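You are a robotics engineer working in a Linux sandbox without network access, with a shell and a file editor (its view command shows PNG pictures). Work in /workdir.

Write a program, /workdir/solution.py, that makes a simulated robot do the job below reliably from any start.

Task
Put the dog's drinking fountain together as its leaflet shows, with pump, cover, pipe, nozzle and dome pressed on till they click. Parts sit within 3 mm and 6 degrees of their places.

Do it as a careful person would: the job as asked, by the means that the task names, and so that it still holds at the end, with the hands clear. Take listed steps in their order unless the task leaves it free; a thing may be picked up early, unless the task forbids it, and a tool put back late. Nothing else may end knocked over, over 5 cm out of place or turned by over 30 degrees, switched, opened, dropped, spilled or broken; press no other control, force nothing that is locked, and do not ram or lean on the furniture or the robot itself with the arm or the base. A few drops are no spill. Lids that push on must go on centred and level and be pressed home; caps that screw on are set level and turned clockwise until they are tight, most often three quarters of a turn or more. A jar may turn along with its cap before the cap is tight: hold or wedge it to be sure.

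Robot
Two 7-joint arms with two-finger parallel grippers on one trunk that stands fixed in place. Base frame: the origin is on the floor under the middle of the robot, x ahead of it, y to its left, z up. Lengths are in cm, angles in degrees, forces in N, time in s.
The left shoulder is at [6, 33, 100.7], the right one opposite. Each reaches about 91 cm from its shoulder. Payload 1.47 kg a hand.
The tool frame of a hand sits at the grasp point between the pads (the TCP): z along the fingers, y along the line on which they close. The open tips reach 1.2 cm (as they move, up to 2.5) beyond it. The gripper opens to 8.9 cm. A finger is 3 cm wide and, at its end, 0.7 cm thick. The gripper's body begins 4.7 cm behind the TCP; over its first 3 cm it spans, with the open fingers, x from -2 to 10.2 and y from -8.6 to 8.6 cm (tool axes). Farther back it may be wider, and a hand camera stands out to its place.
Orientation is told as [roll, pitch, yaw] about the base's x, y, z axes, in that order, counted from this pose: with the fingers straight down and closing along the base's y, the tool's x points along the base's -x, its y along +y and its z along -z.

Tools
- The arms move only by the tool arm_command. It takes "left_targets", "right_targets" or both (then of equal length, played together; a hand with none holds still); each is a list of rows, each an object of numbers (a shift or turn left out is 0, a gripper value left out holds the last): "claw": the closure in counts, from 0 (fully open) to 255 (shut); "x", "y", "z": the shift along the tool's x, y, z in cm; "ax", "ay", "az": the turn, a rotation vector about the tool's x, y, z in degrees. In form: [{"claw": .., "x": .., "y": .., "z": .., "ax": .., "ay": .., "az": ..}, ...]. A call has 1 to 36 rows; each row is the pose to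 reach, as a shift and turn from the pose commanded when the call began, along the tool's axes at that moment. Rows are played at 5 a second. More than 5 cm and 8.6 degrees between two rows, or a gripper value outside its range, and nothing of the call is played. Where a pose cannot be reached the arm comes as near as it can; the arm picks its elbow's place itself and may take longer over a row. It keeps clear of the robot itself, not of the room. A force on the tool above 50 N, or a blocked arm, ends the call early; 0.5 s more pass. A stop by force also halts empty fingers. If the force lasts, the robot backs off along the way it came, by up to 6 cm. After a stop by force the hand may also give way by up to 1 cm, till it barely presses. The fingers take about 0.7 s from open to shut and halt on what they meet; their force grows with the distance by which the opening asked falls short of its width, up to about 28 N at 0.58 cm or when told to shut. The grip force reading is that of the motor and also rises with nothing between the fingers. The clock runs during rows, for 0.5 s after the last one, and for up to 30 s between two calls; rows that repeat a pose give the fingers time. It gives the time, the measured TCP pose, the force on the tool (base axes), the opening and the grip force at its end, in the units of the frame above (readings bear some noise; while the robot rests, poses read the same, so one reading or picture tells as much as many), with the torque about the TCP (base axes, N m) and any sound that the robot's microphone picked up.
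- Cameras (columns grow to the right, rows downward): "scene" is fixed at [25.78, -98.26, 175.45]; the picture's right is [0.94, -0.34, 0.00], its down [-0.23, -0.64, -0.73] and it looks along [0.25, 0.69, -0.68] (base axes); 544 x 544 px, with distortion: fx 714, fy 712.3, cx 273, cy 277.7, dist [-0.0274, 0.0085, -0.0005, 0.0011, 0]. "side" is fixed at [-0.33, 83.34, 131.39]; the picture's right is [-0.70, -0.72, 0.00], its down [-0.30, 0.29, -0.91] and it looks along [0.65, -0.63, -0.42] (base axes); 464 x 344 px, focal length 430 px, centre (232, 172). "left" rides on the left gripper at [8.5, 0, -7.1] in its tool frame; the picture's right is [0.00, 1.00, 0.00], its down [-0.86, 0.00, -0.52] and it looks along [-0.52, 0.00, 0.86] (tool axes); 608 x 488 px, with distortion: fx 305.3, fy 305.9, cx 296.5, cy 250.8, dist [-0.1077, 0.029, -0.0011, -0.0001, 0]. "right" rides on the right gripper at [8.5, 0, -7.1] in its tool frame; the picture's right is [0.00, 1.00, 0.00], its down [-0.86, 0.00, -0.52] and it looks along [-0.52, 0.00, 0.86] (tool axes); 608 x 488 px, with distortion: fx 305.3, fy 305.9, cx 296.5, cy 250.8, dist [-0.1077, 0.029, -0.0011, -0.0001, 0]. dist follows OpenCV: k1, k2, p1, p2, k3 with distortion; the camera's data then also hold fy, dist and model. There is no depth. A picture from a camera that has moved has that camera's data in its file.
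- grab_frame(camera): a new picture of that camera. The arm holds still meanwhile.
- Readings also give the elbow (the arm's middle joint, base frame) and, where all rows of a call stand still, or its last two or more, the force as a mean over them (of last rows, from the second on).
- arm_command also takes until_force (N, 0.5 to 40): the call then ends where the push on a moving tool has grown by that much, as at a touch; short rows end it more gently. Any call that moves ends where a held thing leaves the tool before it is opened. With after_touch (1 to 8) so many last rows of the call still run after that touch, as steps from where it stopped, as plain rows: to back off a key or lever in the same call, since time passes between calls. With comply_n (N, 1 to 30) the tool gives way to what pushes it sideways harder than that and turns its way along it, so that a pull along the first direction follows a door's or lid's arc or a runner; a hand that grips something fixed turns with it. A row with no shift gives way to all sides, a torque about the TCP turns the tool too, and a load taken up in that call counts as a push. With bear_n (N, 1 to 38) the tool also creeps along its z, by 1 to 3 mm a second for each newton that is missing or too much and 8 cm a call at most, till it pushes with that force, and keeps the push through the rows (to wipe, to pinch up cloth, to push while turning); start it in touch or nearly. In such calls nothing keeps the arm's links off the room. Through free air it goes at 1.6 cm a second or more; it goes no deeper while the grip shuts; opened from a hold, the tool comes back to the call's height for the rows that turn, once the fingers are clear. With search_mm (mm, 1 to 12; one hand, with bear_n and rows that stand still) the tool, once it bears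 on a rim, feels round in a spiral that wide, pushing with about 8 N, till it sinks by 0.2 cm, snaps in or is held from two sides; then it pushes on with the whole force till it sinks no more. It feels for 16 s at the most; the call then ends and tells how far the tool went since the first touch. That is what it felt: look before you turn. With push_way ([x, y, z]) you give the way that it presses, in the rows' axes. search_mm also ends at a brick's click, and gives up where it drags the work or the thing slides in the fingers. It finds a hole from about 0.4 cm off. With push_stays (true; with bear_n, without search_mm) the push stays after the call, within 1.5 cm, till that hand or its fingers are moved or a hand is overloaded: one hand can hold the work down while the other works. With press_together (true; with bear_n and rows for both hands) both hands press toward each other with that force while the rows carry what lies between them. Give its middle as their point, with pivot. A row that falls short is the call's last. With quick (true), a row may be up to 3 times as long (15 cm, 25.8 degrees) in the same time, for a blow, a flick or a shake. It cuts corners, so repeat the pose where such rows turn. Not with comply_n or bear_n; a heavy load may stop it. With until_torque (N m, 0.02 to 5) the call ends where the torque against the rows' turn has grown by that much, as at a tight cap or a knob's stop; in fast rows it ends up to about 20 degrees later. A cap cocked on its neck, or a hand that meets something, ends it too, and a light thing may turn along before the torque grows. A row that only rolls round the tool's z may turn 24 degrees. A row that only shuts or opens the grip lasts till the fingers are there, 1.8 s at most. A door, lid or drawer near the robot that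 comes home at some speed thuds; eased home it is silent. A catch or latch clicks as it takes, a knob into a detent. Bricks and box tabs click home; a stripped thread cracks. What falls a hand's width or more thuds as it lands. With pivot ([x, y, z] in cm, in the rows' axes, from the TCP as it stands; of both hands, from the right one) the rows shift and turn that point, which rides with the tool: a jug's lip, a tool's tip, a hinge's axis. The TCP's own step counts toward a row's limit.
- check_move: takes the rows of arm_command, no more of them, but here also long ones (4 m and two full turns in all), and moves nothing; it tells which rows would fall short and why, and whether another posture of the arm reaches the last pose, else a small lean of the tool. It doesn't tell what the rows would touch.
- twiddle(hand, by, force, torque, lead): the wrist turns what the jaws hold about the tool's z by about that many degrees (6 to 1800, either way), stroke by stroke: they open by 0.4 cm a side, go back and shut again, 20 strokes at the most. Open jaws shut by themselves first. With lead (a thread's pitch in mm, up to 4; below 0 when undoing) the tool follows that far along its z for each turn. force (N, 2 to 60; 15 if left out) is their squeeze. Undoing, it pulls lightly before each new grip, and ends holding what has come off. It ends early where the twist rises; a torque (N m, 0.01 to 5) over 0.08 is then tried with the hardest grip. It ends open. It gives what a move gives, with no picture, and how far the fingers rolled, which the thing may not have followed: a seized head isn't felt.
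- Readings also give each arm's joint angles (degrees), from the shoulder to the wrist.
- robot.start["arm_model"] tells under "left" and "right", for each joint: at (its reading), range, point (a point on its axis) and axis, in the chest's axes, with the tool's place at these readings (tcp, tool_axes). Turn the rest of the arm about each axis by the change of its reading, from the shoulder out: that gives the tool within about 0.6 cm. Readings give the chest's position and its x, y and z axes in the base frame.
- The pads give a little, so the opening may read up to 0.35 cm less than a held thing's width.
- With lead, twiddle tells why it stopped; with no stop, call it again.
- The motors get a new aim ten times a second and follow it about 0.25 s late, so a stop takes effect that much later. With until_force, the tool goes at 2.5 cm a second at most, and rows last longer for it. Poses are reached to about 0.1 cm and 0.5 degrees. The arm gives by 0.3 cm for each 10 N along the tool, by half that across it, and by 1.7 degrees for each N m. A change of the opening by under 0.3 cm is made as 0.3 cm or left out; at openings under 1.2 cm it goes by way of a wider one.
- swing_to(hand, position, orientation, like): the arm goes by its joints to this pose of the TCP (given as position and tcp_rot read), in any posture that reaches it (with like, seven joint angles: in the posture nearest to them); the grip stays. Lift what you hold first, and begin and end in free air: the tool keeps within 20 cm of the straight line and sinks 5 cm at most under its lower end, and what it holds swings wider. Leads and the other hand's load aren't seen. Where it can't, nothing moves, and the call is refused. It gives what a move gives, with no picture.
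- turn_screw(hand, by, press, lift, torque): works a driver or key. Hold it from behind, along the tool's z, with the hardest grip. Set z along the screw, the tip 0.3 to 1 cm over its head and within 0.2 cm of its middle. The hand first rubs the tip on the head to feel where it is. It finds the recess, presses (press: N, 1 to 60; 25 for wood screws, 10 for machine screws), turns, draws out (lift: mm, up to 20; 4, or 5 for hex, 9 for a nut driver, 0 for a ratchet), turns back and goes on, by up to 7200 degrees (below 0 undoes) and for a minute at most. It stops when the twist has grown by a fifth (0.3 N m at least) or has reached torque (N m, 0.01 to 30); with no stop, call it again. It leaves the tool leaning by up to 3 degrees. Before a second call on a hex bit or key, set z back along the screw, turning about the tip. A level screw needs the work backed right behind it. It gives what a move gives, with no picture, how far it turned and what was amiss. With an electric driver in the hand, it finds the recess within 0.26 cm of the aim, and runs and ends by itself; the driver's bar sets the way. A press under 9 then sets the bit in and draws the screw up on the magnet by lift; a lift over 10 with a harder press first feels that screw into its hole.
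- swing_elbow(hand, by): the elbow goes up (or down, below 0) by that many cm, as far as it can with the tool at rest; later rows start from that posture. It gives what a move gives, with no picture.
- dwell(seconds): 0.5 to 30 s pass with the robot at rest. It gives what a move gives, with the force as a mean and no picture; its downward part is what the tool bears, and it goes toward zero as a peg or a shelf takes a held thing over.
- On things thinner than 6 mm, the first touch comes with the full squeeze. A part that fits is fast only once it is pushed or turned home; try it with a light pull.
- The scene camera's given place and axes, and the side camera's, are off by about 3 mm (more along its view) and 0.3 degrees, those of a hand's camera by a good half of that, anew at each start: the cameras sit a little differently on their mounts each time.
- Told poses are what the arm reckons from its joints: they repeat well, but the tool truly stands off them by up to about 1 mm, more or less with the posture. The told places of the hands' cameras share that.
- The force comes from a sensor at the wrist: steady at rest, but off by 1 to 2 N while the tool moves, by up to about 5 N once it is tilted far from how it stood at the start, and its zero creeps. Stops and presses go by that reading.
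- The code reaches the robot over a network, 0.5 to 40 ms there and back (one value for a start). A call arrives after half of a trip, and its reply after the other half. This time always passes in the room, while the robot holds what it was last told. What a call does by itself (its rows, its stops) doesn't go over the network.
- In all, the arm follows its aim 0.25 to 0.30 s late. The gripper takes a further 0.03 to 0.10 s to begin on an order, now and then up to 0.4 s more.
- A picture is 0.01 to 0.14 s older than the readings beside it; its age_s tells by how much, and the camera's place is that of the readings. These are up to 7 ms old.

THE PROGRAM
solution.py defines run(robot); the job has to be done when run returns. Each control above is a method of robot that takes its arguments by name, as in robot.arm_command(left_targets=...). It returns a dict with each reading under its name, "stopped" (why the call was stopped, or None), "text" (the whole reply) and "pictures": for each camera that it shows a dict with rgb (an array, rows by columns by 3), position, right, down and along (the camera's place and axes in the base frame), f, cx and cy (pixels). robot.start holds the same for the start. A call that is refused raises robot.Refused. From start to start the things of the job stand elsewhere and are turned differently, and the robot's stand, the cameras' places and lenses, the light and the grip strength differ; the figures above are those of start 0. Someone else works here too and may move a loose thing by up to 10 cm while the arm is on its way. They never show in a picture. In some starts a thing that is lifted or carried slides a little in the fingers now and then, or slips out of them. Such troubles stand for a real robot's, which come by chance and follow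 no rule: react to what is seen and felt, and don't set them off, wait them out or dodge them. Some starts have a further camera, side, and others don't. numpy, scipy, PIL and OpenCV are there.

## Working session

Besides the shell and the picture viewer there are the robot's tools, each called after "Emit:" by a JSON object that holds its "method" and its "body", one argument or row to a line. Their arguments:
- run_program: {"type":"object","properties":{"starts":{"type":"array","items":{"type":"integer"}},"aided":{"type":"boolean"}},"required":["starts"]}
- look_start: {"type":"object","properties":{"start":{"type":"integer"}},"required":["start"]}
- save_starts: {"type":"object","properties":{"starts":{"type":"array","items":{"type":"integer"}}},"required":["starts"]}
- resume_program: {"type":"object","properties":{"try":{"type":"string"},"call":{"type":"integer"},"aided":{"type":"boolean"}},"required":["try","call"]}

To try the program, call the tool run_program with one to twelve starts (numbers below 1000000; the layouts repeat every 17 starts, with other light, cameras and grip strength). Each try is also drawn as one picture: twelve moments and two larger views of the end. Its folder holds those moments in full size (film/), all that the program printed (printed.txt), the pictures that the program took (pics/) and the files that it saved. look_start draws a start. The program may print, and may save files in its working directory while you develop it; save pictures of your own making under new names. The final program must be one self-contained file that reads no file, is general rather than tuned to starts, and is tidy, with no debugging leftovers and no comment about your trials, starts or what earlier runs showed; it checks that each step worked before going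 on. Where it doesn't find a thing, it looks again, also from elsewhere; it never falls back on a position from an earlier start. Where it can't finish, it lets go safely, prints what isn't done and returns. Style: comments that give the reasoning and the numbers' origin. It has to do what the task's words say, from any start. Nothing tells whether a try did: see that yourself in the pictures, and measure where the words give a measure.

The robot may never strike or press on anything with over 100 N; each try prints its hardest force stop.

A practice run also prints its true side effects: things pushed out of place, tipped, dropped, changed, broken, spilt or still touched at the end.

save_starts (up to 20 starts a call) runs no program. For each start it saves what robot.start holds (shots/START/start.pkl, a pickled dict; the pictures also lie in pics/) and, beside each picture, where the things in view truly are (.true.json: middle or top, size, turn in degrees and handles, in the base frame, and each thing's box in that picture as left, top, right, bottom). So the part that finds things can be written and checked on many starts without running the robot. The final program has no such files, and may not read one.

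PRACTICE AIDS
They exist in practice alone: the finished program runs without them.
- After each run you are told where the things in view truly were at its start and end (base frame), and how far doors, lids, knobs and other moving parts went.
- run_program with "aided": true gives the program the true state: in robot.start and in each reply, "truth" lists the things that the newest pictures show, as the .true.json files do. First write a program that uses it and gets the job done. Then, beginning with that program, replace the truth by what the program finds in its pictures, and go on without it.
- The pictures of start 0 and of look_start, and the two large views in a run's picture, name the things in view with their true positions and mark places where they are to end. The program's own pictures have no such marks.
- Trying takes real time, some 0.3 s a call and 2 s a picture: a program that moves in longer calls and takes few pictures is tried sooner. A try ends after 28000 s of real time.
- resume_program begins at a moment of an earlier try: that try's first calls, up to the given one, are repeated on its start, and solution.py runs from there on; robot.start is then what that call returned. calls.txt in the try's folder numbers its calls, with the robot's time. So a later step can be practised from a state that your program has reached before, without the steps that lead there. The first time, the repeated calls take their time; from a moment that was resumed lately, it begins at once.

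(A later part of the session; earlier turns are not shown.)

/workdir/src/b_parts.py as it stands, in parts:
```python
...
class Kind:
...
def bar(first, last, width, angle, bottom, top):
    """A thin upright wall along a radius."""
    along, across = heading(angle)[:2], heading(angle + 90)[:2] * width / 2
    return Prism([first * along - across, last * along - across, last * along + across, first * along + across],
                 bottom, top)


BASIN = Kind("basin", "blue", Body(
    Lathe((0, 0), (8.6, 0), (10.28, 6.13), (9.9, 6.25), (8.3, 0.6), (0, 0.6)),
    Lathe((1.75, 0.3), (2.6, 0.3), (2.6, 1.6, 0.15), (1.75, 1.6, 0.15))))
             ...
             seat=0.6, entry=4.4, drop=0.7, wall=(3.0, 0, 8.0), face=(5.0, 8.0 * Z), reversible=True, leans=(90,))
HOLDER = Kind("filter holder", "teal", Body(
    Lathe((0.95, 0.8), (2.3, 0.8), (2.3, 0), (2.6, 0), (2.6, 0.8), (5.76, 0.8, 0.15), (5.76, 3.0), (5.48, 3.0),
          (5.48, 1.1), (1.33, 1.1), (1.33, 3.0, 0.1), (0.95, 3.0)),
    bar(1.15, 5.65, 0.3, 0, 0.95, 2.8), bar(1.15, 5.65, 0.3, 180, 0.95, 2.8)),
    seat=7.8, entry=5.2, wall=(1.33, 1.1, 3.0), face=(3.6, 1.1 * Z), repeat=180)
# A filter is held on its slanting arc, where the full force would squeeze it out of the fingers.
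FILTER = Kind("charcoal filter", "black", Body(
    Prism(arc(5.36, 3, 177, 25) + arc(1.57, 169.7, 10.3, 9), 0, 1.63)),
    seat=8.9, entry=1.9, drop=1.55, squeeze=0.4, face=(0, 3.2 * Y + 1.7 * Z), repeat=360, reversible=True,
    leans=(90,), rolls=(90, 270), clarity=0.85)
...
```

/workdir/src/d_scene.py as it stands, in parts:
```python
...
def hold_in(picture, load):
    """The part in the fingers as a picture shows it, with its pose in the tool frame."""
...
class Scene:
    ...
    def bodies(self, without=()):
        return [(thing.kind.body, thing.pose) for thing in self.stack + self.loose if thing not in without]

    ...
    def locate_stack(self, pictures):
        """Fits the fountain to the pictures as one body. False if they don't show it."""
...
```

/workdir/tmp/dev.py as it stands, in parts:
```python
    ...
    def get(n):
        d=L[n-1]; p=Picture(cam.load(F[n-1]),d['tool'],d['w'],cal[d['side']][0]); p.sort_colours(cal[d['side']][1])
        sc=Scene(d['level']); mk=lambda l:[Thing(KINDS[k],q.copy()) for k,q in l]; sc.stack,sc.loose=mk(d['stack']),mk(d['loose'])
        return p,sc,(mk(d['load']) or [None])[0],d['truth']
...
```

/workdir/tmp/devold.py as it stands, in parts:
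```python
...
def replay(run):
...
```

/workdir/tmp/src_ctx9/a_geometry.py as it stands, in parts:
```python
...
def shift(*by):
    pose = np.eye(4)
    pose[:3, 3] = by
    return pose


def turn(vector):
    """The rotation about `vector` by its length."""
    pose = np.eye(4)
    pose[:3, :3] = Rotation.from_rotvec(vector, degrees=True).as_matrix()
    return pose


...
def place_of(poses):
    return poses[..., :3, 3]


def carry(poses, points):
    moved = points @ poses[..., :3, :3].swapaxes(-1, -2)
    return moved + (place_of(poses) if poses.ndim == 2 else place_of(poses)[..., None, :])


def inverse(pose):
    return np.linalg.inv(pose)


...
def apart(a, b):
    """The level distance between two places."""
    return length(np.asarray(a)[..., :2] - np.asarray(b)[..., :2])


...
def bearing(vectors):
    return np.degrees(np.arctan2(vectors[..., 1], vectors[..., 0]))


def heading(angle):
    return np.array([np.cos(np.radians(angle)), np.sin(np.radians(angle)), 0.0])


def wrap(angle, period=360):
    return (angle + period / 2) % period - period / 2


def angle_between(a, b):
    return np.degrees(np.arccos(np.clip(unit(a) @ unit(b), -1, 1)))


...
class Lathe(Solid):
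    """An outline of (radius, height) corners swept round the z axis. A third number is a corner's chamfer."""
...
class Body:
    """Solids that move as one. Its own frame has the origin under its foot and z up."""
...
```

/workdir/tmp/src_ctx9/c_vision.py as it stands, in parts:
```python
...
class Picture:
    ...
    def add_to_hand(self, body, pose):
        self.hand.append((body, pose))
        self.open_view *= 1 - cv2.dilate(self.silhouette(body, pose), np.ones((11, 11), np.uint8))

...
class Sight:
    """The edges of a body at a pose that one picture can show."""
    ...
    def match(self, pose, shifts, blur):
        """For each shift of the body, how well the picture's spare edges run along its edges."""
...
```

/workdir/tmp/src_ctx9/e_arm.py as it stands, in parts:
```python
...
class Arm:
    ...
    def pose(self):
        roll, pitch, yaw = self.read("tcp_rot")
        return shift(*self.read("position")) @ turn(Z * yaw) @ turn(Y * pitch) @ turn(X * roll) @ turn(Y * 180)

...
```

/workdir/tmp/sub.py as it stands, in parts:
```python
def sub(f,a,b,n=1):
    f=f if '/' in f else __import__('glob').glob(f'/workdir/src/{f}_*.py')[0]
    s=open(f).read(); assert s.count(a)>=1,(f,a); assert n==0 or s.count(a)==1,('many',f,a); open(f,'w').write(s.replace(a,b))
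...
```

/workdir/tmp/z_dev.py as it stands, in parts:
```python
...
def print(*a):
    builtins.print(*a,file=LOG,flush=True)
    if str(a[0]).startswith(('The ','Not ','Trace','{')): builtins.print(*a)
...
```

```bash
cd /workdir; cat tmp/z_dev.py tmp/z_drop.py tmp/sub.py tmp/dev.py tmp/t42.py tmp/t76.py; diff tmp/src_ctx9/d_scene.py src/d_scene.py | head -150
```

```text
# ---- dev hooks
import pickle, time, traceback, builtins
LOG=open('log.txt','w')
def print(*a):
    builtins.print(*a,file=LOG,flush=True)
    if str(a[0]).startswith(('The ','Not ','Trace','{')): builtins.print(*a)
np.set_printoptions(precision=2, suppress=True, linewidth=200)
NAME={'fountain basin':BASIN,'peg stand':STAND,'pump':PUMP,'impeller':IMPELLER,'pump cover':COVER,'foam sleeve':FOAM,'riser pipe':PIPE,'slotted tower':TOWER,'filter holder':HOLDER,'charcoal filter':FILTER,'steel drinking plate':PLATE,'nozzle':NOZZLE,'splash dome':DOME}
DEV=dict(n=0,log=[],job=None,truth=[])
def err(th):
    c=[t for t in DEV['truth'] if NAME.get(t['name']) is th.kind]
    if not c: return '?'
    m=th.middle if th.kind is not STAND else carry(th.pose,np.array([0,0,1.9]))
    t=min(c,key=lambda t:length(np.array(t['centre'])-m)); ax=turn(Z*t['yaw'])@turn(Y*t['tilt'])
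    return f"e{m-t['centre']} a{angle_between(ax[:3,2],th.axis):.1f}"+(f" y{wrap(bearing(th.pose[:3,0])-t['yaw'],180):.1f}" if th.kind.repeat>=180 else '')
def show(p): return f"{place_of(p)} tilt{angle_between(p[:3,2],-Z):.0f} az{bearing(p[:3,0]):.0f}"
def hook(owner,name,after):
    f=owner[name] if isinstance(owner,dict) else getattr(owner,name)
    def g(*a,**k):
        t0=time.process_time(); r=f(*a,**k); s=after(r,*a,**k); dt=time.process_time()-t0
        if s: print(s+(f' cpu{dt:.0f}' if dt>2 else ''))
        return r
    owner.__setitem__(name,g) if isinstance(owner,dict) else setattr(owner,name,g)
def _pic(r,arm):
    DEV['n']+=1; DEV['truth']=arm.link.readings.get('truth') or []; j=DEV['job']; pk=lambda ts:[(t.kind.name,t.pose.copy()) for t in ts]
    DEV['log'].append(dict(n=DEV['n'],side=arm.side,tool=arm.pose,w=arm.opening,mount=arm.mount,tab=arm.table_colour,level=j.scene.level,stack=pk(j.scene.stack),loose=pk(j.scene.loose),load=pk([arm.load] if arm.load else []),truth=DEV['truth']))
    DEV['tool']=arm.pose
    return f" pic{DEV['n']} {arm.side} t{arm.link.readings['t']:.0f} {show(arm.pose)} w{arm.opening}"
hook(Arm,'picture',_pic)
def _play(r,arm,rows,**k):
    o=arm.link.readings; h=o.pop('heard',None)
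    if h or (r and 'as much as' not in r): return f"  !! t{o['t']:.0f} {arm.side} heard={h} stopped={r} {show(arm.pose)} w{arm.opening}"
hook(Arm,'play',_play)
_bear=Arm.bear
def _b(s,*a,**k):
    DEV['b0']=s.pose; DEV['f0']=s.read('ft_force'); DEV['bent']=np.zeros(3)
    try: return _bear(s,*a,**k)
    finally: DEV['b0']=None
Arm.bear=_b
def _n(r,arm,rows,**k):
    if DEV.get('b0') is not None:
        DEV['bent']=DEV['bent']+DEV['b0'][:3,:3]@[rows[-1].get(c,0) for c in 'xyz']
        return f"     nudge d{place_of(arm.pose)-place_of(DEV['b0'])} r{gap(arm.pose,DEV['b0'])[1]:.1f} F{(arm.read('ft_force')-DEV['f0']).round(1)} c{DEV['bent']}"+(f" {k.get('bear_n')}" if k else '')
hook(Arm,'play',_n)
hook(Arm,'sink',lambda r,arm,p:f"   sink free={r} off{place_of(arm.pose)-place_of(p)}")
hook(Arm,'lower',lambda r,arm,p:f"   lower free={r} off{place_of(arm.pose)-place_of(p)} q{arm.read('joint angles').round()}")
hook(Arm,'grip',lambda r,arm,w:f"   grip {w:.1f} -> {arm.opening} {arm.read('grip_force')}N F{arm.read('ft_force')}" if arm.read('grip_force')>0.45 and arm.opening>.5 else None)
hook(Arm,'can_reach',lambda r,arm,p,l:None if r else f"  !! cannot reach {arm.side} {show(p)}")
hook(Scene,'search',lambda r,sc,k,p,**o:f"  search {k.name}: "+(f"{r.score:.2f} {r.middle} lean{lean_of(r):.0f} {err(r)}" if r else 'none'))
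hook(Scene,'confirm',lambda r,sc,t,p:f"  confirm {t.kind.name} {r} {t.score:.2f} {t.middle} lean{lean_of(t):.0f} {err(t)}")
hook(Arm,'unwind',lambda r,arm:f"  UNWIND {arm.side} {arm.read('joint angles').round()}")
hook(Arm,'rock',lambda r,arm,c:f"  ROCKED z{arm.pose[2,3]:.2f} clicks {arm.link.clicks}")
hook(Scene,'locate_stack',lambda r,sc,p:f"  stack {r} {sc.stack[0].score:.2f} {sc.stack[0].middle} {err(sc.stack[0])} top {err(sc.stack[-1])}")
hook(globals(),'hold_in',lambda r,p,l:f"  hold {r.score:.2f} d{place_of(r.pose)-place_of(l.pose)} r{rotation_of(r.pose@inverse(l.pose))} {err(Thing(r.kind,p.tool@r.pose))}")
hook(Planner,'route',lambda r,pl,t:r and f"ROUTE {t.kind.name} {r[0].side} {show(r[1]@r[2])} -> {'seat' if r[4].is_seat else place_of(r[4].poses[0])}")
hook(Job,'feel',lambda r,j,*a,**k:f"  FEEL {r:.2f} clicks={j.link.clicks} t{j.link.readings['t']:.0f}")
_move=Arm.move
def _m(s,*p,**k):
    q=s.read('joint angles'); p0=s.pose
    try: return _move(s,*p,**k)
    except Trouble:
        print('  !! MOVE',s.side,len(p),'from',show(p0),q,'to',show(p[-1]),'at',show(s.pose),s.read('joint angles'),' | '.join(l for l in s.link.readings['text'].split('\n') if not l.startswith(('left_','right_','chest','truth')))[:600]); raise
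Arm.move=_m
_init=Job.__init__
def _i(s,r): _init(s,r); DEV['job']=s
Job.__init__=_i
_run=run
class Timed:
    def __init__(s,r): s.r=r; s.start=r.start; s.Refused=r.Refused; s.T={}
    def __getattr__(s,n):
        def f(**k):
            t0=time.time(); o=getattr(s.r,n)(**k); s.T[n]=round(s.T.get(n,0)+time.time()-t0,1); return o
        return f
ATTEMPTS=4
def run(robot):
    t0=time.time(); robot=Timed(robot)
    try: _run(robot)
    except Exception: print(traceback.format_exc())
    print(robot.T,'real',round(time.time()-t0),'cpu',round(time.process_time()),'mounts',[a.mount for a in DEV['job'].arms],'level',DEV['job'].scene.level)
    pickle.dump(DEV['log'],open('log.pkl','wb'))

hook(Job,'insert',lambda r,j,p,s:f"  INSERT {r} h{j.arm.pose[2,3]-(p@inverse(j.arm.load.pose))[2,3]:.2f}")

def report(job,tag):
    job.arm.picture(); T=DEV['truth']; b=[t for t in T if t['name']=='fountain basin']; o=''
    for th in job.scene.stack[1:]:
        c=[t for t in T if NAME.get(t['name']) is th.kind]
        if c and b:
            t=min(c,key=lambda t:length(np.array(t['centre'])-th.middle)); want=th.middle-job.scene.stack[0].middle+b[0]['centre']; d=np.array(t['centre'])-want; a=min(t['tilt'],180-t['tilt'])
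            if np.abs(d).max()>0.15 or a>1 or th.kind in (NOZZLE,DOME): o+=f" {th.kind.name.split()[-1]}{d.round(1)}/{a}"
    print(f"The {tag}:{o} clicks {job.link.clicks}")
_press=Job.press
def _p(s):
    _press(s)
    if s.scene.stack[-1].kind in (NOZZLE,DOME): report(s,'check')
Job.press=_p

# ---- artificial slips
RNG=np.random.default_rng(0); DROPS={}
_init2=Job.__init__
def _i2(s,r):
    global RNG
    _init2(s,r); RNG=np.random.default_rng(int(abs(r.start['pictures']['left']['rgb'].astype(float).sum())))
    for k in RNG.permutation(len(ORDER))[:5]: DROPS[ORDER[k]]=RNG.random()<0.4,RNG.random()
    print('The drops:',[k.name.split()[-1] for k in DROPS])
Job.__init__=_i2
_move2=Arm.move
def _m2(s,*p,**k):
    if s.load and s.load.kind in DROPS and not k.get('touch'):
        at_lift,share=DROPS[s.load.kind]
        if at_lift or len(p)>2:
            path=[row for ends in zip([s.pose,*p],p) for row in between(*ends,k.get('step',4))]
            del DROPS[s.load.kind]
            n=min(len(path),4 if at_lift else 2+int(share*6))
            rows=s.rows(path[:n+2]); w=s.opening
            for r in rows[n-1:]: r['claw']=float(np.clip((8.93-max(w,width_of(s.load.kind) if s.load.kind is FOAM else 0)-0.6)/0.0352,0,255))
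            s.play(rows); s.play([{'z':0}]*5)
            print(f'  DROPPED {s.load.kind.name} at {place_of(s.pose@s.load.pose)}')
            raise Trouble('slipped (test)')
    return _move2(s,*p,**k)
Arm.move=_m2
ATTEMPTS=6
def sub(f,a,b,n=1):
    f=f if '/' in f else __import__('glob').glob(f'/workdir/src/{f}_*.py')[0]
    s=open(f).read(); assert s.count(a)>=1,(f,a); assert n==0 or s.count(a)==1,('many',f,a); open(f,'w').write(s.replace(a,b))
def cut(f,a,b,new):
    "replace from a up to (not including) b"
    f=f if '/' in f else __import__('glob').glob(f'/workdir/src/{f}_*.py')[0]
    s=open(f).read(); i=s.index(a); j=s.index(b,i) if b else len(s); open(f,'w').write(s[:i]+new+s[j:])
import os; os.environ["OPENBLAS_NUM_THREADS"]="1"
import sys,glob,pickle,json,cv2,numpy as np
sys.path.insert(0,'/workdir/tmp')
from mont import mont
from truth import things
import cam
exec(''.join(open(f).read() for f in sorted(glob.glob('/workdir/src/[a-y]_*.py'))))
NAME={'fountain basin':BASIN,'peg stand':STAND,'pump':PUMP,'impeller':IMPELLER,'pump cover':COVER,'foam sleeve':FOAM,'riser pipe':PIPE,'slotted tower':TOWER,'filter holder':HOLDER,'charcoal filter':FILTER,'steel drinking plate':PLATE,'nozzle':NOZZLE,'splash dome':DOME}
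def true_pose(t):
    k=NAME[t['name']]; c=np.array(t['centre'],float)
    if t['tilt']>3: R=turn(Z*t['yaw'])@turn(Y*t['tilt'])
    else: R=turn(Z*t['yaw'])
    m=k.body.middle.copy()
    if k is STAND: m[2]=1.9
    P=shift(*c)@R@shift(*-m)
    if t['tilt']<=3: P[2,3]=t['foot_top_z'][0]
    return P
def tool_of(p):
    A=np.array([p['right'],p['down'],p['along']]); L=np.array([[0,1,0],[-.855,0,-.519],[-.519,0,.855]])
    R=Rotation.from_matrix(A.T@L).as_matrix(); T=np.eye(4); T[:3,:3]=R; T[:3,3]=np.array(p['position'])-R@[8.5,0,-7.1]; return T
def fpic(f,w=8.88,mount=np.zeros(3)):
    p=cam.load(f); return Picture(p,tool_of(p),w,mount)
def spic(d,mount=np.zeros(3)):
    T=np.eye(4); T[:3,:3]=d['R']; T[:3,3]=d['P']; return Picture(d['pic'],T,d['w'],mount)
def draw(pic,items,k=1,crop=None,others=(),gamma=1):
    im=cv2.resize((255*(pic.rgb[:,:,::-1]/255)**gamma).astype(np.uint8),None,fx=k,fy=k,interpolation=cv2.INTER_CUBIC)
    for body,pose in items:
        s=Sight(pic,body,pose,others)
        for (u,v),w in zip(pic.project(carry(pose,s.points)),s.weights):
            cv2.circle(im,(int((u+.5)*k*16-8),int((v+.5)*k*16-8)),12,(0,0,255) if w==1 else (255,0,255),-1,cv2.LINE_AA,4)
    if crop is not None:
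        c,r=crop; u,v=((pic.project(c)+.5)*k).astype(int); im=cv2.copyMakeBorder(im,r,r,r,r,cv2.BORDER_CONSTANT); u=min(max(u,0),im.shape[1]-2*r); v=min(max(v,0),im.shape[0]-2*r); im=im[v:v+2*r,u:u+2*r].copy()
    return im
np.set_printoptions(precision=2,suppress=True,linewidth=170)
KINDS={k.name:k for k in NAME.values()}
def replay(run):
    "get(n) -> (picture, scene, load, truth) for a dev run"
    L=pickle.load(open(f'/workdir/runs/{run}/log.pkl','rb')); F=[f for f in sorted(glob.glob(f'/workdir/runs/{run}/pics/*.png'),key=lambda f:int(os.path.basename(f).split('_')[0])) if not os.path.basename(f).startswith('000')]
    assert len(F)==len(L),(len(F),len(L))
    cal={}
    for h,o in (('left',0),('right',3)):
        ps=[Picture(cam.load(F[k]),L[k]['tool'],L[k]['w'],np.zeros(3)) for k in range(o,o+3)]
        cal[h]=np.median([mount_error(p) for p in ps],0),table_colour(ps,74)
    def get(n):
        d=L[n-1]; p=Picture(cam.load(F[n-1]),d['tool'],d['w'],cal[d['side']][0]); p.sort_colours(cal[d['side']][1])
        sc=Scene(d['level']); mk=lambda l:[Thing(KINDS[k],q.copy()) for k,q in l]; sc.stack,sc.loose=mk(d['stack']),mk(d['loose'])
        return p,sc,(mk(d['load']) or [None])[0],d['truth']
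    get.L=L
    return get
from dev import *
class L: readings={}
def setup(run,n):
    get=replay(run); p,sc,load,T=get(n); sc.map_table([get(k)[0] for k in range(1,7)])
    for th in sc.stack+sc.loose: sc.bare |= room_in(~cover(carry(th.pose, th.kind.body.corners))) < 1
    arms=[Arm(L,s) for s in ('left','right')]
    return get,p,sc,load,arms,Planner(arms,sc)
if __name__=='__main__':
  for run,n in (('022_start50',50),('022_start50',56),('022_start50',62)):
    get,p,sc,load,arms,pl=setup(run,n)
    arm=arms[get.L[n-1]['side']=='right']
    site,pose=pl.placing(arm,load.pose,[pl.seat(load.kind)])
    def sf(tool,site):
        skin,m=hand_skin(*site.fingers); P=carry(tool,skin); s=site.room.heights[cells(P)]+m-P[:,2]; k=s.argmax()
        return round(s[k],2),skin[k],P[k]-place_of(sc.stack[0].pose),site.room.heights[cells(P[k])]
    print('before',sf(pose@inverse(load.pose),site))
    l2=hold_in(p,load); p.add_to_hand(l2.kind.body,p.tool@l2.pose); sc.locate_stack([p]); site=pl.seat(load.kind); pose=nearest(site.poses,pose)
    print('after',sf(pose@inverse(l2.pose),site), inverse(l2.pose)[:3,3])
from t42 import *
import time
keep=pickle.load(open('tmp/cases.pkl','rb'))
keep+=[('026_start128','impeller',dict(centre=[55.85,40.35,75.25],tilt=180),[16,19,22]),('026_start129','impeller',dict(centre=[48.45,49.03,75.25],tilt=180),[20,23,26,32]),('026_start130','impeller',dict(centre=[63.1,60.2,75],tilt=76),[20])]
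sel=sys.argv[1]
last=None
for run,k,t,ns in keep:
    if not eval(sel): continue
    if run!=last: get,_,sc0,*_=setup(run,7); last=run
    o=''
    for n in ns[:int(sys.argv[2])]:
        p,sc,_,_=get(n); sc.bare=sc0.bare.copy(); kind=KINDS[k]; sc.tumbled.add(kind); t0=time.time()
        th=sc.search(kind,[p])
        o+=f' | {n} '+('none' if th is None else f"{th.score:.2f} l{lean_of(th):.0f}{'P'*th.perched} e{length(th.middle-t['centre']):.1f}")+f' {time.time()-t0:.0f}s'
    print(run,k,t['tilt'],o,flush=True)
39c39
< def resting(kind, lean):
---
> def resting(kind, lean, roll=0):
41c41
<     pose = turn(Y * lean) @ shift(*-kind.body.middle)
---
>     pose = turn(Y * lean) @ turn(Z * roll) @ shift(*-kind.body.middle)
44a45,48
> def postures(kind, leans):
>     return [resting(kind, lean, roll) for lean in leans for roll in (kind.rolls if lean % 180 else [0])]
> 
> 
108c112
< def guesses(kind, lean, picture, area, floors, patience):
---
> def guesses(kind, posture, picture, area, floors, patience):
110,111c114,115
<     body = kind.body
<     period = kind.repeat if lean % 180 == 0 else 180 if kind.reversible else 360
---
>     body, lean = kind.body, round(angle_between(posture[:3, 2], Z))
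>     period = kind.repeat if lean % 180 == 0 else 180 if kind.reversible and lean == 90 else 360
114c118
<     poses = [turn(Z * period * k / count) @ resting(kind, lean) for k in range(count)]
---
>     poses = [turn(Z * period * k / count) @ posture for k in range(count)]
156a161
>         self.tumbled = {NOZZLE}                         # the kinds that need not be upright; the nozzle is laid out so
249a255,260
>     def misfit(self, thing, picture):
>         """How badly a thing's outline fits: table where it should be, and something else within 12 pixels of it."""
>         away = cv2.distanceTransform(1 - picture.silhouette(thing.kind.body, thing.pose), cv2.DIST_L2, 3)
>         unknown = (picture.open_view - picture.colours["table"]) * picture.spare
>         return max(0, self.bareness(thing, picture)) + np.average(unknown, weights=(away > 2) * (away < 12) + 1e-9)
> 
254c265,269
<         if is_lying(thing):
---
>         if thing.perched:
>             # It may hang down on one side.
>             poses += [shift(*thing.middle) @ turn(lean * heading(angle)) @ shift(*-thing.middle) @ first
>                       for lean in (20, 40) for angle in range(0, 360, 45)]
>         elif is_lying(thing):
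257,258c272,273
<             poses += [spot @ turn(Z * (bearing(thing.axis) + half)) @ resting(kind, lean)
<                       for half in (0, 180)[:2 - kind.reversible] for lean in (65, *kind.leans)]
---
>             poses += [spot @ turn(Z * (bearing(thing.axis) + half)) @ posture
>                       for half in (0, 180)[:2 - kind.reversible] for posture in postures(kind, (65, *kind.leans))]
267c282
<             trials.append((self.settle(thing, [picture], height=0), thing.pose, max(0, self.bareness(thing, picture))))
---
>             trials.append((self.settle(thing, [picture], height=0), thing.pose, self.misfit(thing, picture)))
326a342,352
>     def finds(self, trials, pictures):
>         """Fits guesses to the picture that each came from, then to all. Yields those that hold good, each with a rank."""
>         for guess, picture in trials:
>             if (self.settle(guess, [picture]) or 0) > FAIR:
>                 self.hints.append((guess.score, guess.middle))
>                 if (self.settle(guess, pictures) or 0) > self.bar_for(guess):
>                     # A chance match in mid air is lost when the thing is let down.
>                     guess.pose = self.rested(guess)
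>                     if (self.settle(guess, pictures, height=0) or 0) > self.bar_for(guess) - 0.07:
>                         yield guess.score - self.misfit(guess, picture), guess
> 
328c354,361
<         """Looks for one more thing of a kind: in the posture in which it usually rests, and if thorough in all."""
---
>         """Looks for one more thing of a kind: in its usual posture, and if thorough in any that it may have got into."""
>         def best(choices, area, count):
>             trials = [(guess, picture) for posture, floors in choices for picture in pictures
>                       for guess in guesses(kind, posture, picture, area, floors, 6 if thorough else 1)
>                       if not self.clashes(guess)]
>             return sorted(trials, key=lambda trial: -trial[0].score)[:count]
> 
>         tumbled = thorough and kind in self.tumbled
330c363
<         leans += [180] * (not kind.reversible and kind not in (BASIN, STAND))
---
>         leans = leans + [180] * (not kind.reversible and kind not in (BASIN, STAND)) if tumbled else leans[:1]
336,354c369,380
<         found, doubtful = [], []
<         for lean in leans if thorough else leans[:1]:
<             trials = [(guess, picture) for picture in pictures
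<                       for guess in guesses(kind, lean, picture, area, floors, 6 if thorough else 1)
<                       if not self.clashes(guess)]
<             trials.sort(key=lambda trial: -trial[0].score)
<             for stand in self.of_kind(STAND) if kind is PIPE and lean == 0 else ():
<                 trials.insert(0, (Thing(PIPE, raised(stand.pose, STAND_TOP)),
<                                   min(pictures, key=lambda picture: apart(picture.eye, stand.middle))))
<             for guess, picture in trials[:8]:
<                 if self.settle(guess, [picture]):
<                     doubtful.append((guess.score * (1.5 if lean == leans[0] else 1), guess.middle))
<                     if (self.settle(guess, pictures) or 0) > self.bar_for(guess):
<                         # A chance match in mid air is lost when the thing is let down.
<                         guess.pose = self.rested(guess)
<                         if (self.settle(guess, pictures, height=0) or 0) > self.bar_for(guess) - 0.07:
<                             found.append(guess)
<             if any(thing.score > SURE + 0.1 for thing in found):
<                 break
---
>         self.hints = []
>         trials = [trial for posture in postures(kind, leans) for trial in best([(posture, floors)], area, 8)]
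>         trials += [(Thing(PIPE, raised(stand.pose, STAND_TOP)), min(pictures, key=lambda p: apart(p.eye, stand.middle)))
>                    for stand in self.of_kind(STAND) if kind is PIPE]
>         found = list(self.finds(trials, pictures))
>         if tumbled and self.stack and kind.body.reach > 3 and not any(thing.score > SURE + 0.1 for _, thing in found):
>             # A large part can also lean on the fountain, at any angle and height.
>             choices = product(postures(kind, range(20, 90, 15)), self.level + np.arange(0.3, 7, 2)[:, None, None] + 0 * floors)
>             trials = best(choices, area & (apart(GRID, self.stack[0].middle) < 17), 12)
>             for guess, _ in trials:
>                 guess.perched = True
>             found += self.finds(trials, pictures)
359,360c385,386
<             for score, place in sorted(doubtful, key=lambda entry: -entry[0]):
<                 if score > FAIR and len(leads) < 4 and all(apart(place, lead) > 8 for lead in leads):
---
>             for _, place in sorted(self.hints, key=lambda hint: -hint[0]):
>                 if len(leads) < 4 and all(apart(place, lead) > 8 for lead in leads):
363,366c389,392
<         best = max(found, key=lambda thing: thing.score)
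<         (self.stack if kind is BASIN else self.loose).append(best)
<         self.bare |= room_in(~cover(carry(best.pose, kind.body.corners))) < 1
<         return best
---
>         thing = max(found, key=lambda entry: entry[0])[1]
>         (self.stack if kind is BASIN else self.loose).append(thing)
>         self.bare |= room_in(~cover(carry(thing.pose, kind.body.corners))) < 1
>         return thing
```

```bash
cd /workdir; cat > tmp/ed.py <<'EOF'
from sub import *
sub('b','''HOLDER = Kind("filter holder", "teal", Body(
    Lathe((0.95, 0.8), (2.3, 0.8), (2.3, 0), (2.6, 0), (2.6, 0.8), (5.76, 0.8, 0.15), (5.76, 3.0), (5.48, 3.0),
          (5.48, 1.1), (1.33, 1.1), (1.33, 3.0, 0.1), (0.95, 3.0)),
    bar(1.15, 5.65, 0.3, 0, 0.95, 2.8), bar(1.15, 5.65, 0.3, 180, 0.95, 2.8)),
''','''HOLDER = Kind("filter holder", "teal", Body(
    Lathe((0.95, 0.8), (2.3, 0.8), (2.3, 0), (2.6, 0), (2.6, 0.8), (5.76, 0.8, 0.15), (5.76, 3.0), (5.48, 3.0),
          (5.48, 1.1), (1.33, 1.1), (1.33, 3.0, 0.1), (0.95, 3.0)),
    *(bar(1.15, 5.65, 0.3, angle, 0.95, 2.8) for angle in (0, 180))),
''')
sub('b','''# A filter is held on its slanting arc''','''DIVIDER = Body(*(bar(1.4, 5.4, 0.3, angle, 1.12, 2.8) for angle in (0, 180)))     # what shows of it in the holder
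# A filter is held on its slanting arc''')
EOF
(cd tmp; python3 ed.py); cat tmp/t71.py; cat > tmp/t77.py <<'EOF'
from t42 import *
import time
runs=sorted(os.path.basename(r) for pat in sys.argv[1:] for r in glob.glob('/workdir/runs/'+pat) if os.path.exists(r+'/log.pkl'))
for run in runs:
    try: get=replay(run)
    except Exception as e: continue
    L=get.L; o=''
    ns=[d['n'] for d in L if d['load'] and d['load'][0][0]=='charcoal filter' and 'filter holder' in [s[0] for s in d['stack'][-2:]] and apart(place_of(d['tool']),place_of(d['stack'][0][1]))<13 and d['tool'][2,3]>86.8]
    for n in ns:
        p,sc,load,T=get(n); load=hold_in(p,load); p.add_to_hand(load.kind.body,p.tool@load.pose)
        h=[t for t in sc.stack if t.kind is HOLDER][0]; tr=[t for t in T if t['name']=='filter holder']
        if not tr: continue
        ty=tr[0]['yaw']; y0=wrap(bearing(h.pose[:3,0])-ty,180); P0=h.pose.copy()
        sc.locate_stack([p]); y1=wrap(bearing(h.pose[:3,0])-ty,180)
        others=sc.bodies(without=[t for t in sc.stack if t.kind is FILTER])
        A=np.arange(-30,30.1,1.); S=[]
        for a in A:
            s=Sight(p,DIVIDER,h.pose@turn(Z*a),others); S.append((s.match(h.pose@turn(Z*a),np.zeros((1,3)),1.0)[0],s.share))
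        S=np.array(S); k=S[:,0].argmax()
        o+=f' | {n} {y0:.0f}>{y1:.1f}>{y1+A[k]:.1f} ({S[k,0]:.2f},{S[k,1]:.1f})'
    print(run[:3]+run[9:],o,flush=True)
EOF
python3 tmp/t77.py '026_start12[1-6]' '025_*' 2>&1 | cut -c1-230
```

```text
from dev import *
run=sys.argv[1]; get=replay(run); ims=[]
for n in map(int,sys.argv[2:]):
    p,sc,load,T=get(n)
    h=[t for t in sc.stack if t.kind is HOLDER] or [Thing(HOLDER,p.tool@load.pose)]
    ims.append(draw(p,[(HOLDER.body,h[0].pose)],2,crop=(h[0].middle,290),gamma=0.75))
    cv2.putText(ims[-1],str(n),(5,20),0,.7,(0,255,255),2)
mont(ims,2,'tmp/o.png')
025103  | 55 1>-0.7>1.3 (0.26,0.1) | 56 -1>0.2>-0.8 (0.42,0.1) | 57 -0>-0.5>5.5 (0.77,0.1) | 60 -1>-0.5>-11.5 (0.23,0.1) | 61 -0>-0.8>-0.8 (0.32,0.0) | 62 -1>-0.9>-12.9 (0.65,0.0)
025104  | 40 -3>0.2>0.2 (0.43,0.1) | 41 0>-1.0>0.0 (0.61,0.1) | 42 -1>0.1>0.1 (0.65,0.2) | 48 -1>-0.7>-7.7 (0.26,0.1) | 49 -1>1.0>-1.0 (0.61,0.1) | 50 -1>-1.4>7.6 (0.62,0.1)
025105  | 38 -0>-0.8>-0.8 (0.63,0.8) | 39 -1>-0.7>-0.7 (0.28,0.2) | 40 -1>-1.7>-3.7 (0.14,0.1) | 43 -1>0.5>0.5 (0.61,0.1) | 44 1>-1.8>-0.8 (0.44,0.1) | 45 0>0.3>1.3 (0.56,0.2)
025110  | 50 3>1.4>0.4 (0.44,0.2) | 56 0>0.9>-15.1 (0.47,0.1) | 57 1>-1.0>1.0 (0.50,0.1) | 58 1>1.8>-12.2 (0.64,0.0) | 61 1>-1.2>-1.2 (0.45,0.2) | 67 -3>-2.7>-1.7 (0.53,0.2) | 73 -3>-2.9>1.1 (0.48,0.7) | 74 -3>-2.8>-6.8 (0.20,0.2)
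025111  | 38 2>2.0>-1.0 (0.51,0.6) | 39 2>0.8>0.8 (0.12,0.2) | 40 1>1.3>1.3 (0.34,0.1) | 46 1>2.4>10.4 (0.34,0.1) | 47 2>0.9>-0.1 (0.47,0.1) | 48 1>1.5>4.5 (0.63,0.1)
025112  | 38 2>1.3>1.3 (0.56,0.8) | 39 1>0.5>0.5 (0.30,0.1) | 40 -0>-0.7>3.3 (0.01,0.1) | 50 -0>1.6>0.6 (0.61,0.1) | 51 2>2.3>-1.7 (0.42,0.1) | 52 2>3.1>2.1 (0.48,0.2)
025113  | 43 1>2.1>1.1 (0.46,0.1) | 44 2>1.0>-8.0 (0.42,0.2) | 45 2>-1.3>-8.3 (0.56,0.1) | 51 2>0.6>-5.4 (0.44,0.0) | 52 1>-0.4>-1.4 (0.54,0.1) | 53 -0>-1.8>1.2 (0.58,0.1)
025114  | 38 1>0.5>-13.5 (0.46,0.1) | 39 1>-0.0>1.0 (0.47,0.1) | 40 0>-0.3>-6.3 (0.76,0.1) | 46 0>2.9>2.9 (0.48,0.2) | 47 3>0.4>-0.6 (0.29,0.1) | 48 2>1.8>-1.2 (0.59,0.3)
025115  | 39 -0>1.0>10.0 (0.21,0.1) | 40 1>1.0>-6.0 (0.42,0.2) | 41 -0>1.3>1.3 (0.48,0.2) | 54 1>1.9>1.9 (0.55,0.1) | 55 2>4.4>-1.6 (0.44,0.2) | 56 1>2.0>4.0 (0.41,0.2)
025116  | 38 0>1.6>-10.4 (0.57,0.1) | 39 2>0.9>0.9 (0.62,0.1) | 40 2>-0.5>-3.5 (0.54,0.2) | 46 2>-2.7>19.3 (0.39,0.2) | 47 -3>-1.8>-2.8 (0.38,0.1) | 48 -2>-1.0>8.0 (0.73,0.1)
025117  | 38 -0>0.6>-0.4 (0.55,0.7) | 39 1>0.0>0.0 (0.19,0.1) | 40 0>0.7>0.7 (0.09,0.1) | 46 1>-0.1>2.9 (0.34,0.0) | 47 -0>0.3>-0.7 (0.52,0.1) | 48 0>1.6>11.6 (0.85,0.1)
025118  | 41 2>0.1>10.1 (0.41,0.2) | 42 0>0.9>0.9 (0.38,0.1) | 43 -0>-0.2>-10.2 (0.78,0.1) | 46 2>1.2>0.2 (0.52,0.7) | 47 1>0.8>-0.2 (0.36,0.1) | 48 1>0.8>-0.2 (0.27,0.2)
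026121  | 65 -3>-6.7>1.3 (0.28,0.1) | 66 -7>-8.2>-0.2 (0.48,0.2) | 67 -8>-6.5>-23.5 (0.73,0.1) | 106 -5>-4.5>-17.5 (0.28,0.1) | 107 -5>-7.0>-6.0 (0.58,0.1) | 108 -8>-9.8>-5.8 (0.74,0.1)
026122  | 97 -0>-0.4>11.6 (0.48,0.1) | 98 -0>-0.8>9.2 (0.29,0.0) | 99 -0>0.4>0.4 (0.64,0.1) | 105 -1>-4.1>-18.1 (0.37,0.1) | 106 -4>-2.0>-3.0 (0.55,0.1) | 107 -3>-3.4>8.6 (0.65,0.1)
026123 
026124  | 58 -0>0.4>8.4 (0.40,0.0) | 59 0>1.3>0.3 (0.44,0.0) | 60 -1>-1.1>-4.1 (0.53,0.1) | 63 0>-0.0>-10.0 (0.32,0.1) | 64 -0>-0.3>-8.3 (0.37,0.2) | 65 1>0.9>0.9 (0.66,0.2)
026125 
026126  | 52 -0>-0.5>-0.5 (0.57,0.9) | 53 -1>-0.4>4.6 (0.20,0.1) | 54 1>-0.9>-0.9 (0.16,0.1) | 57 -0>-1.3>-9.3 (0.40,0.1) | 58 -1>-3.6>-0.6 (0.34,0.1) | 59 -3>-3.2>-8.2 (0.67,0.0)
```

```bash
cd /workdir; cat > tmp/t78.py <<'EOF'
from t42 import *
import copy
runs=sorted(os.path.basename(r) for pat in sys.argv[1:] for r in glob.glob('/workdir/runs/'+pat) if os.path.exists(r+'/log.pkl'))
C=[(-7.4,0,0),(0,4,0),(0,7.4,0),(0,-7.4,0),(-4,7,0),(-7,7,0),(4,7,0),(0,10,0)]
print(C)
for run in runs:
    get=replay(run); L=get.L
    ns=[d['n'] for d in L if d['load'] and d['load'][0][0]=='charcoal filter' and 'filter holder' in [s[0] for s in d['stack'][-2:]] and apart(place_of(d['tool']),place_of(d['stack'][0][1]))<13 and d['tool'][2,3]>86.8]
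    for n in ns[1::3]:
        p,sc,load,T=get(n); h=[t for t in sc.stack if t.kind is HOLDER][0]; o=''
        F=p.tool@load.pose
        for a,b,c in C:
            q=copy.copy(p); M=shift(*(heading(bearing(p.tool[:3,0]))*a+heading(bearing(F[:3,1]))*b))
            q.eye=carry(M,p.eye); q.hand=[(b_,M@P) for b_,P in p.hand]+[(FILTER.body,M@F)]; q.open_view=0*p.open_view
            s=Sight(q,DIVIDER,h.pose,sc.bodies(without=[t for t in sc.stack if t.kind is FILTER])); s2=Sight(q,BASIN.body,sc.stack[0].pose,sc.bodies([sc.stack[0]]))
            o+=f' {s.share:.2f}/{s2.share:.1f}'
        print(run[9:],n,f"tilt{angle_between(p.tool[:3,2],-Z):.0f} h{F[2,3]-74:.1f} x{(inverse(load.pose))[0,3]:+.1f}",o,flush=True)
EOF
python3 tmp/t78.py '025_*' 2>&1 | cut -c1-230
```

```text
[(-7.4, 0, 0), (0, 4, 0), (0, 7.4, 0), (0, -7.4, 0), (-4, 7, 0), (-7, 7, 0), (4, 7, 0), (0, 10, 0)]
103 56 tilt0 h12.0 x-3.1  0.11/0.3 0.90/0.1 0.90/0.1 0.82/0.3 0.66/0.2 0.47/0.2 0.79/0.1 0.64/0.2
103 61 tilt8 h12.0 x+3.4  0.08/0.3 0.90/0.4 0.92/0.2 0.76/0.5 0.82/0.3 0.58/0.2 0.81/0.2 0.88/0.3
104 41 tilt0 h12.1 x+3.1  0.13/0.3 0.90/0.1 0.86/0.1 0.79/0.3 0.61/0.2 0.47/0.2 0.79/0.1 0.57/0.2
104 49 tilt0 h12.1 x-3.1  0.11/0.3 0.90/0.2 0.89/0.1 0.78/0.3 0.69/0.2 0.47/0.2 0.79/0.1 0.70/0.2
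105 39 tilt0 h12.0 x-3.1  0.60/0.4 0.40/0.4 0.75/0.4 0.32/0.4 0.81/0.3 0.91/0.2 0.35/0.4 0.78/0.3
105 44 tilt12 h12.0 x-3.4  0.07/0.3 0.92/0.4 0.95/0.3 0.72/0.6 0.82/0.3 0.59/0.3 0.82/0.2 0.95/0.3
110 56 tilt0 h15.5 x+3.1  0.00/0.2 0.47/0.2 0.47/0.2 0.47/0.2 0.22/0.2 0.00/0.2 0.82/0.2 0.47/0.2
110 61 tilt0 h15.6 x-3.1  0.00/0.2 0.47/0.3 0.47/0.2 0.47/0.2 0.25/0.2 0.00/0.2 0.85/0.2 0.47/0.2
110 74 tilt9 h12.1 x+3.4  0.63/0.5 0.40/0.4 0.76/0.4 0.33/0.4 0.83/0.3 0.92/0.3 0.37/0.4 0.79/0.3
111 39 tilt0 h12.1 x+3.2  0.59/0.4 0.40/0.4 0.75/0.4 0.33/0.4 0.80/0.3 0.91/0.2 0.36/0.4 0.78/0.3
111 47 tilt8 h12.1 x-3.2  0.08/0.3 0.91/0.3 0.95/0.2 0.73/0.5 0.79/0.2 0.55/0.2 0.82/0.2 0.92/0.3
112 39 tilt3 h11.9 x-3.6  0.65/0.3 0.39/0.4 0.75/0.3 0.35/0.4 0.80/0.2 0.84/0.2 0.35/0.4 0.76/0.3
112 51 tilt13 h11.9 x-3.7  0.08/0.4 0.92/0.4 0.95/0.3 0.86/0.5 0.90/0.3 0.64/0.3 0.83/0.3 0.95/0.3
113 44 tilt1 h12.1 x+3.1  0.13/0.3 0.90/0.1 0.88/0.1 0.78/0.3 0.64/0.2 0.47/0.2 0.79/0.1 0.59/0.2
113 52 tilt7 h12.1 x-3.3  0.08/0.3 0.92/0.3 0.95/0.1 0.75/0.4 0.75/0.2 0.50/0.2 0.80/0.2 0.74/0.2
114 39 tilt1 h12.0 x+3.1  0.13/0.3 0.90/0.1 0.88/0.1 0.76/0.3 0.63/0.2 0.47/0.2 0.79/0.1 0.57/0.2
114 47 tilt12 h12.0 x-3.5  0.07/0.3 0.92/0.4 0.95/0.3 0.78/0.6 0.86/0.3 0.61/0.3 0.82/0.3 0.95/0.3
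115 40 tilt0 h12.0 x+3.1  0.13/0.3 0.90/0.1 0.89/0.1 0.76/0.3 0.67/0.2 0.47/0.2 0.79/0.1 0.61/0.2
115 55 tilt12 h12.1 x-3.6  0.08/0.3 0.92/0.4 0.95/0.3 0.79/0.5 0.86/0.2 0.60/0.3 0.83/0.3 0.95/0.3
116 39 tilt1 h12.1 x+3.1  0.11/0.3 0.86/0.1 0.84/0.1 0.73/0.3 0.68/0.2 0.47/0.2 0.79/0.1 0.56/0.2
116 47 tilt1 h12.1 x-3.2  0.13/0.3 0.90/0.1 0.89/0.1 0.78/0.3 0.64/0.2 0.47/0.2 0.79/0.1 0.61/0.2
117 39 tilt1 h12.0 x+3.2  0.59/0.4 0.39/0.4 0.75/0.3 0.32/0.4 0.80/0.2 0.91/0.2 0.35/0.4 0.77/0.3
117 47 tilt1 h12.0 x-3.2  0.11/0.3 0.90/0.1 0.90/0.1 0.78/0.3 0.63/0.2 0.47/0.2 0.79/0.1 0.61/0.2
118 42 tilt2 h12.0 x+3.3  0.13/0.3 0.90/0.2 0.91/0.1 0.85/0.3 0.75/0.2 0.48/0.2 0.80/0.1 0.71/0.2
118 47 tilt4 h12.0 x+3.5  0.64/0.3 0.41/0.4 0.75/0.4 0.36/0.4 0.79/0.2 0.85/0.2 0.34/0.4 0.75/0.3
```

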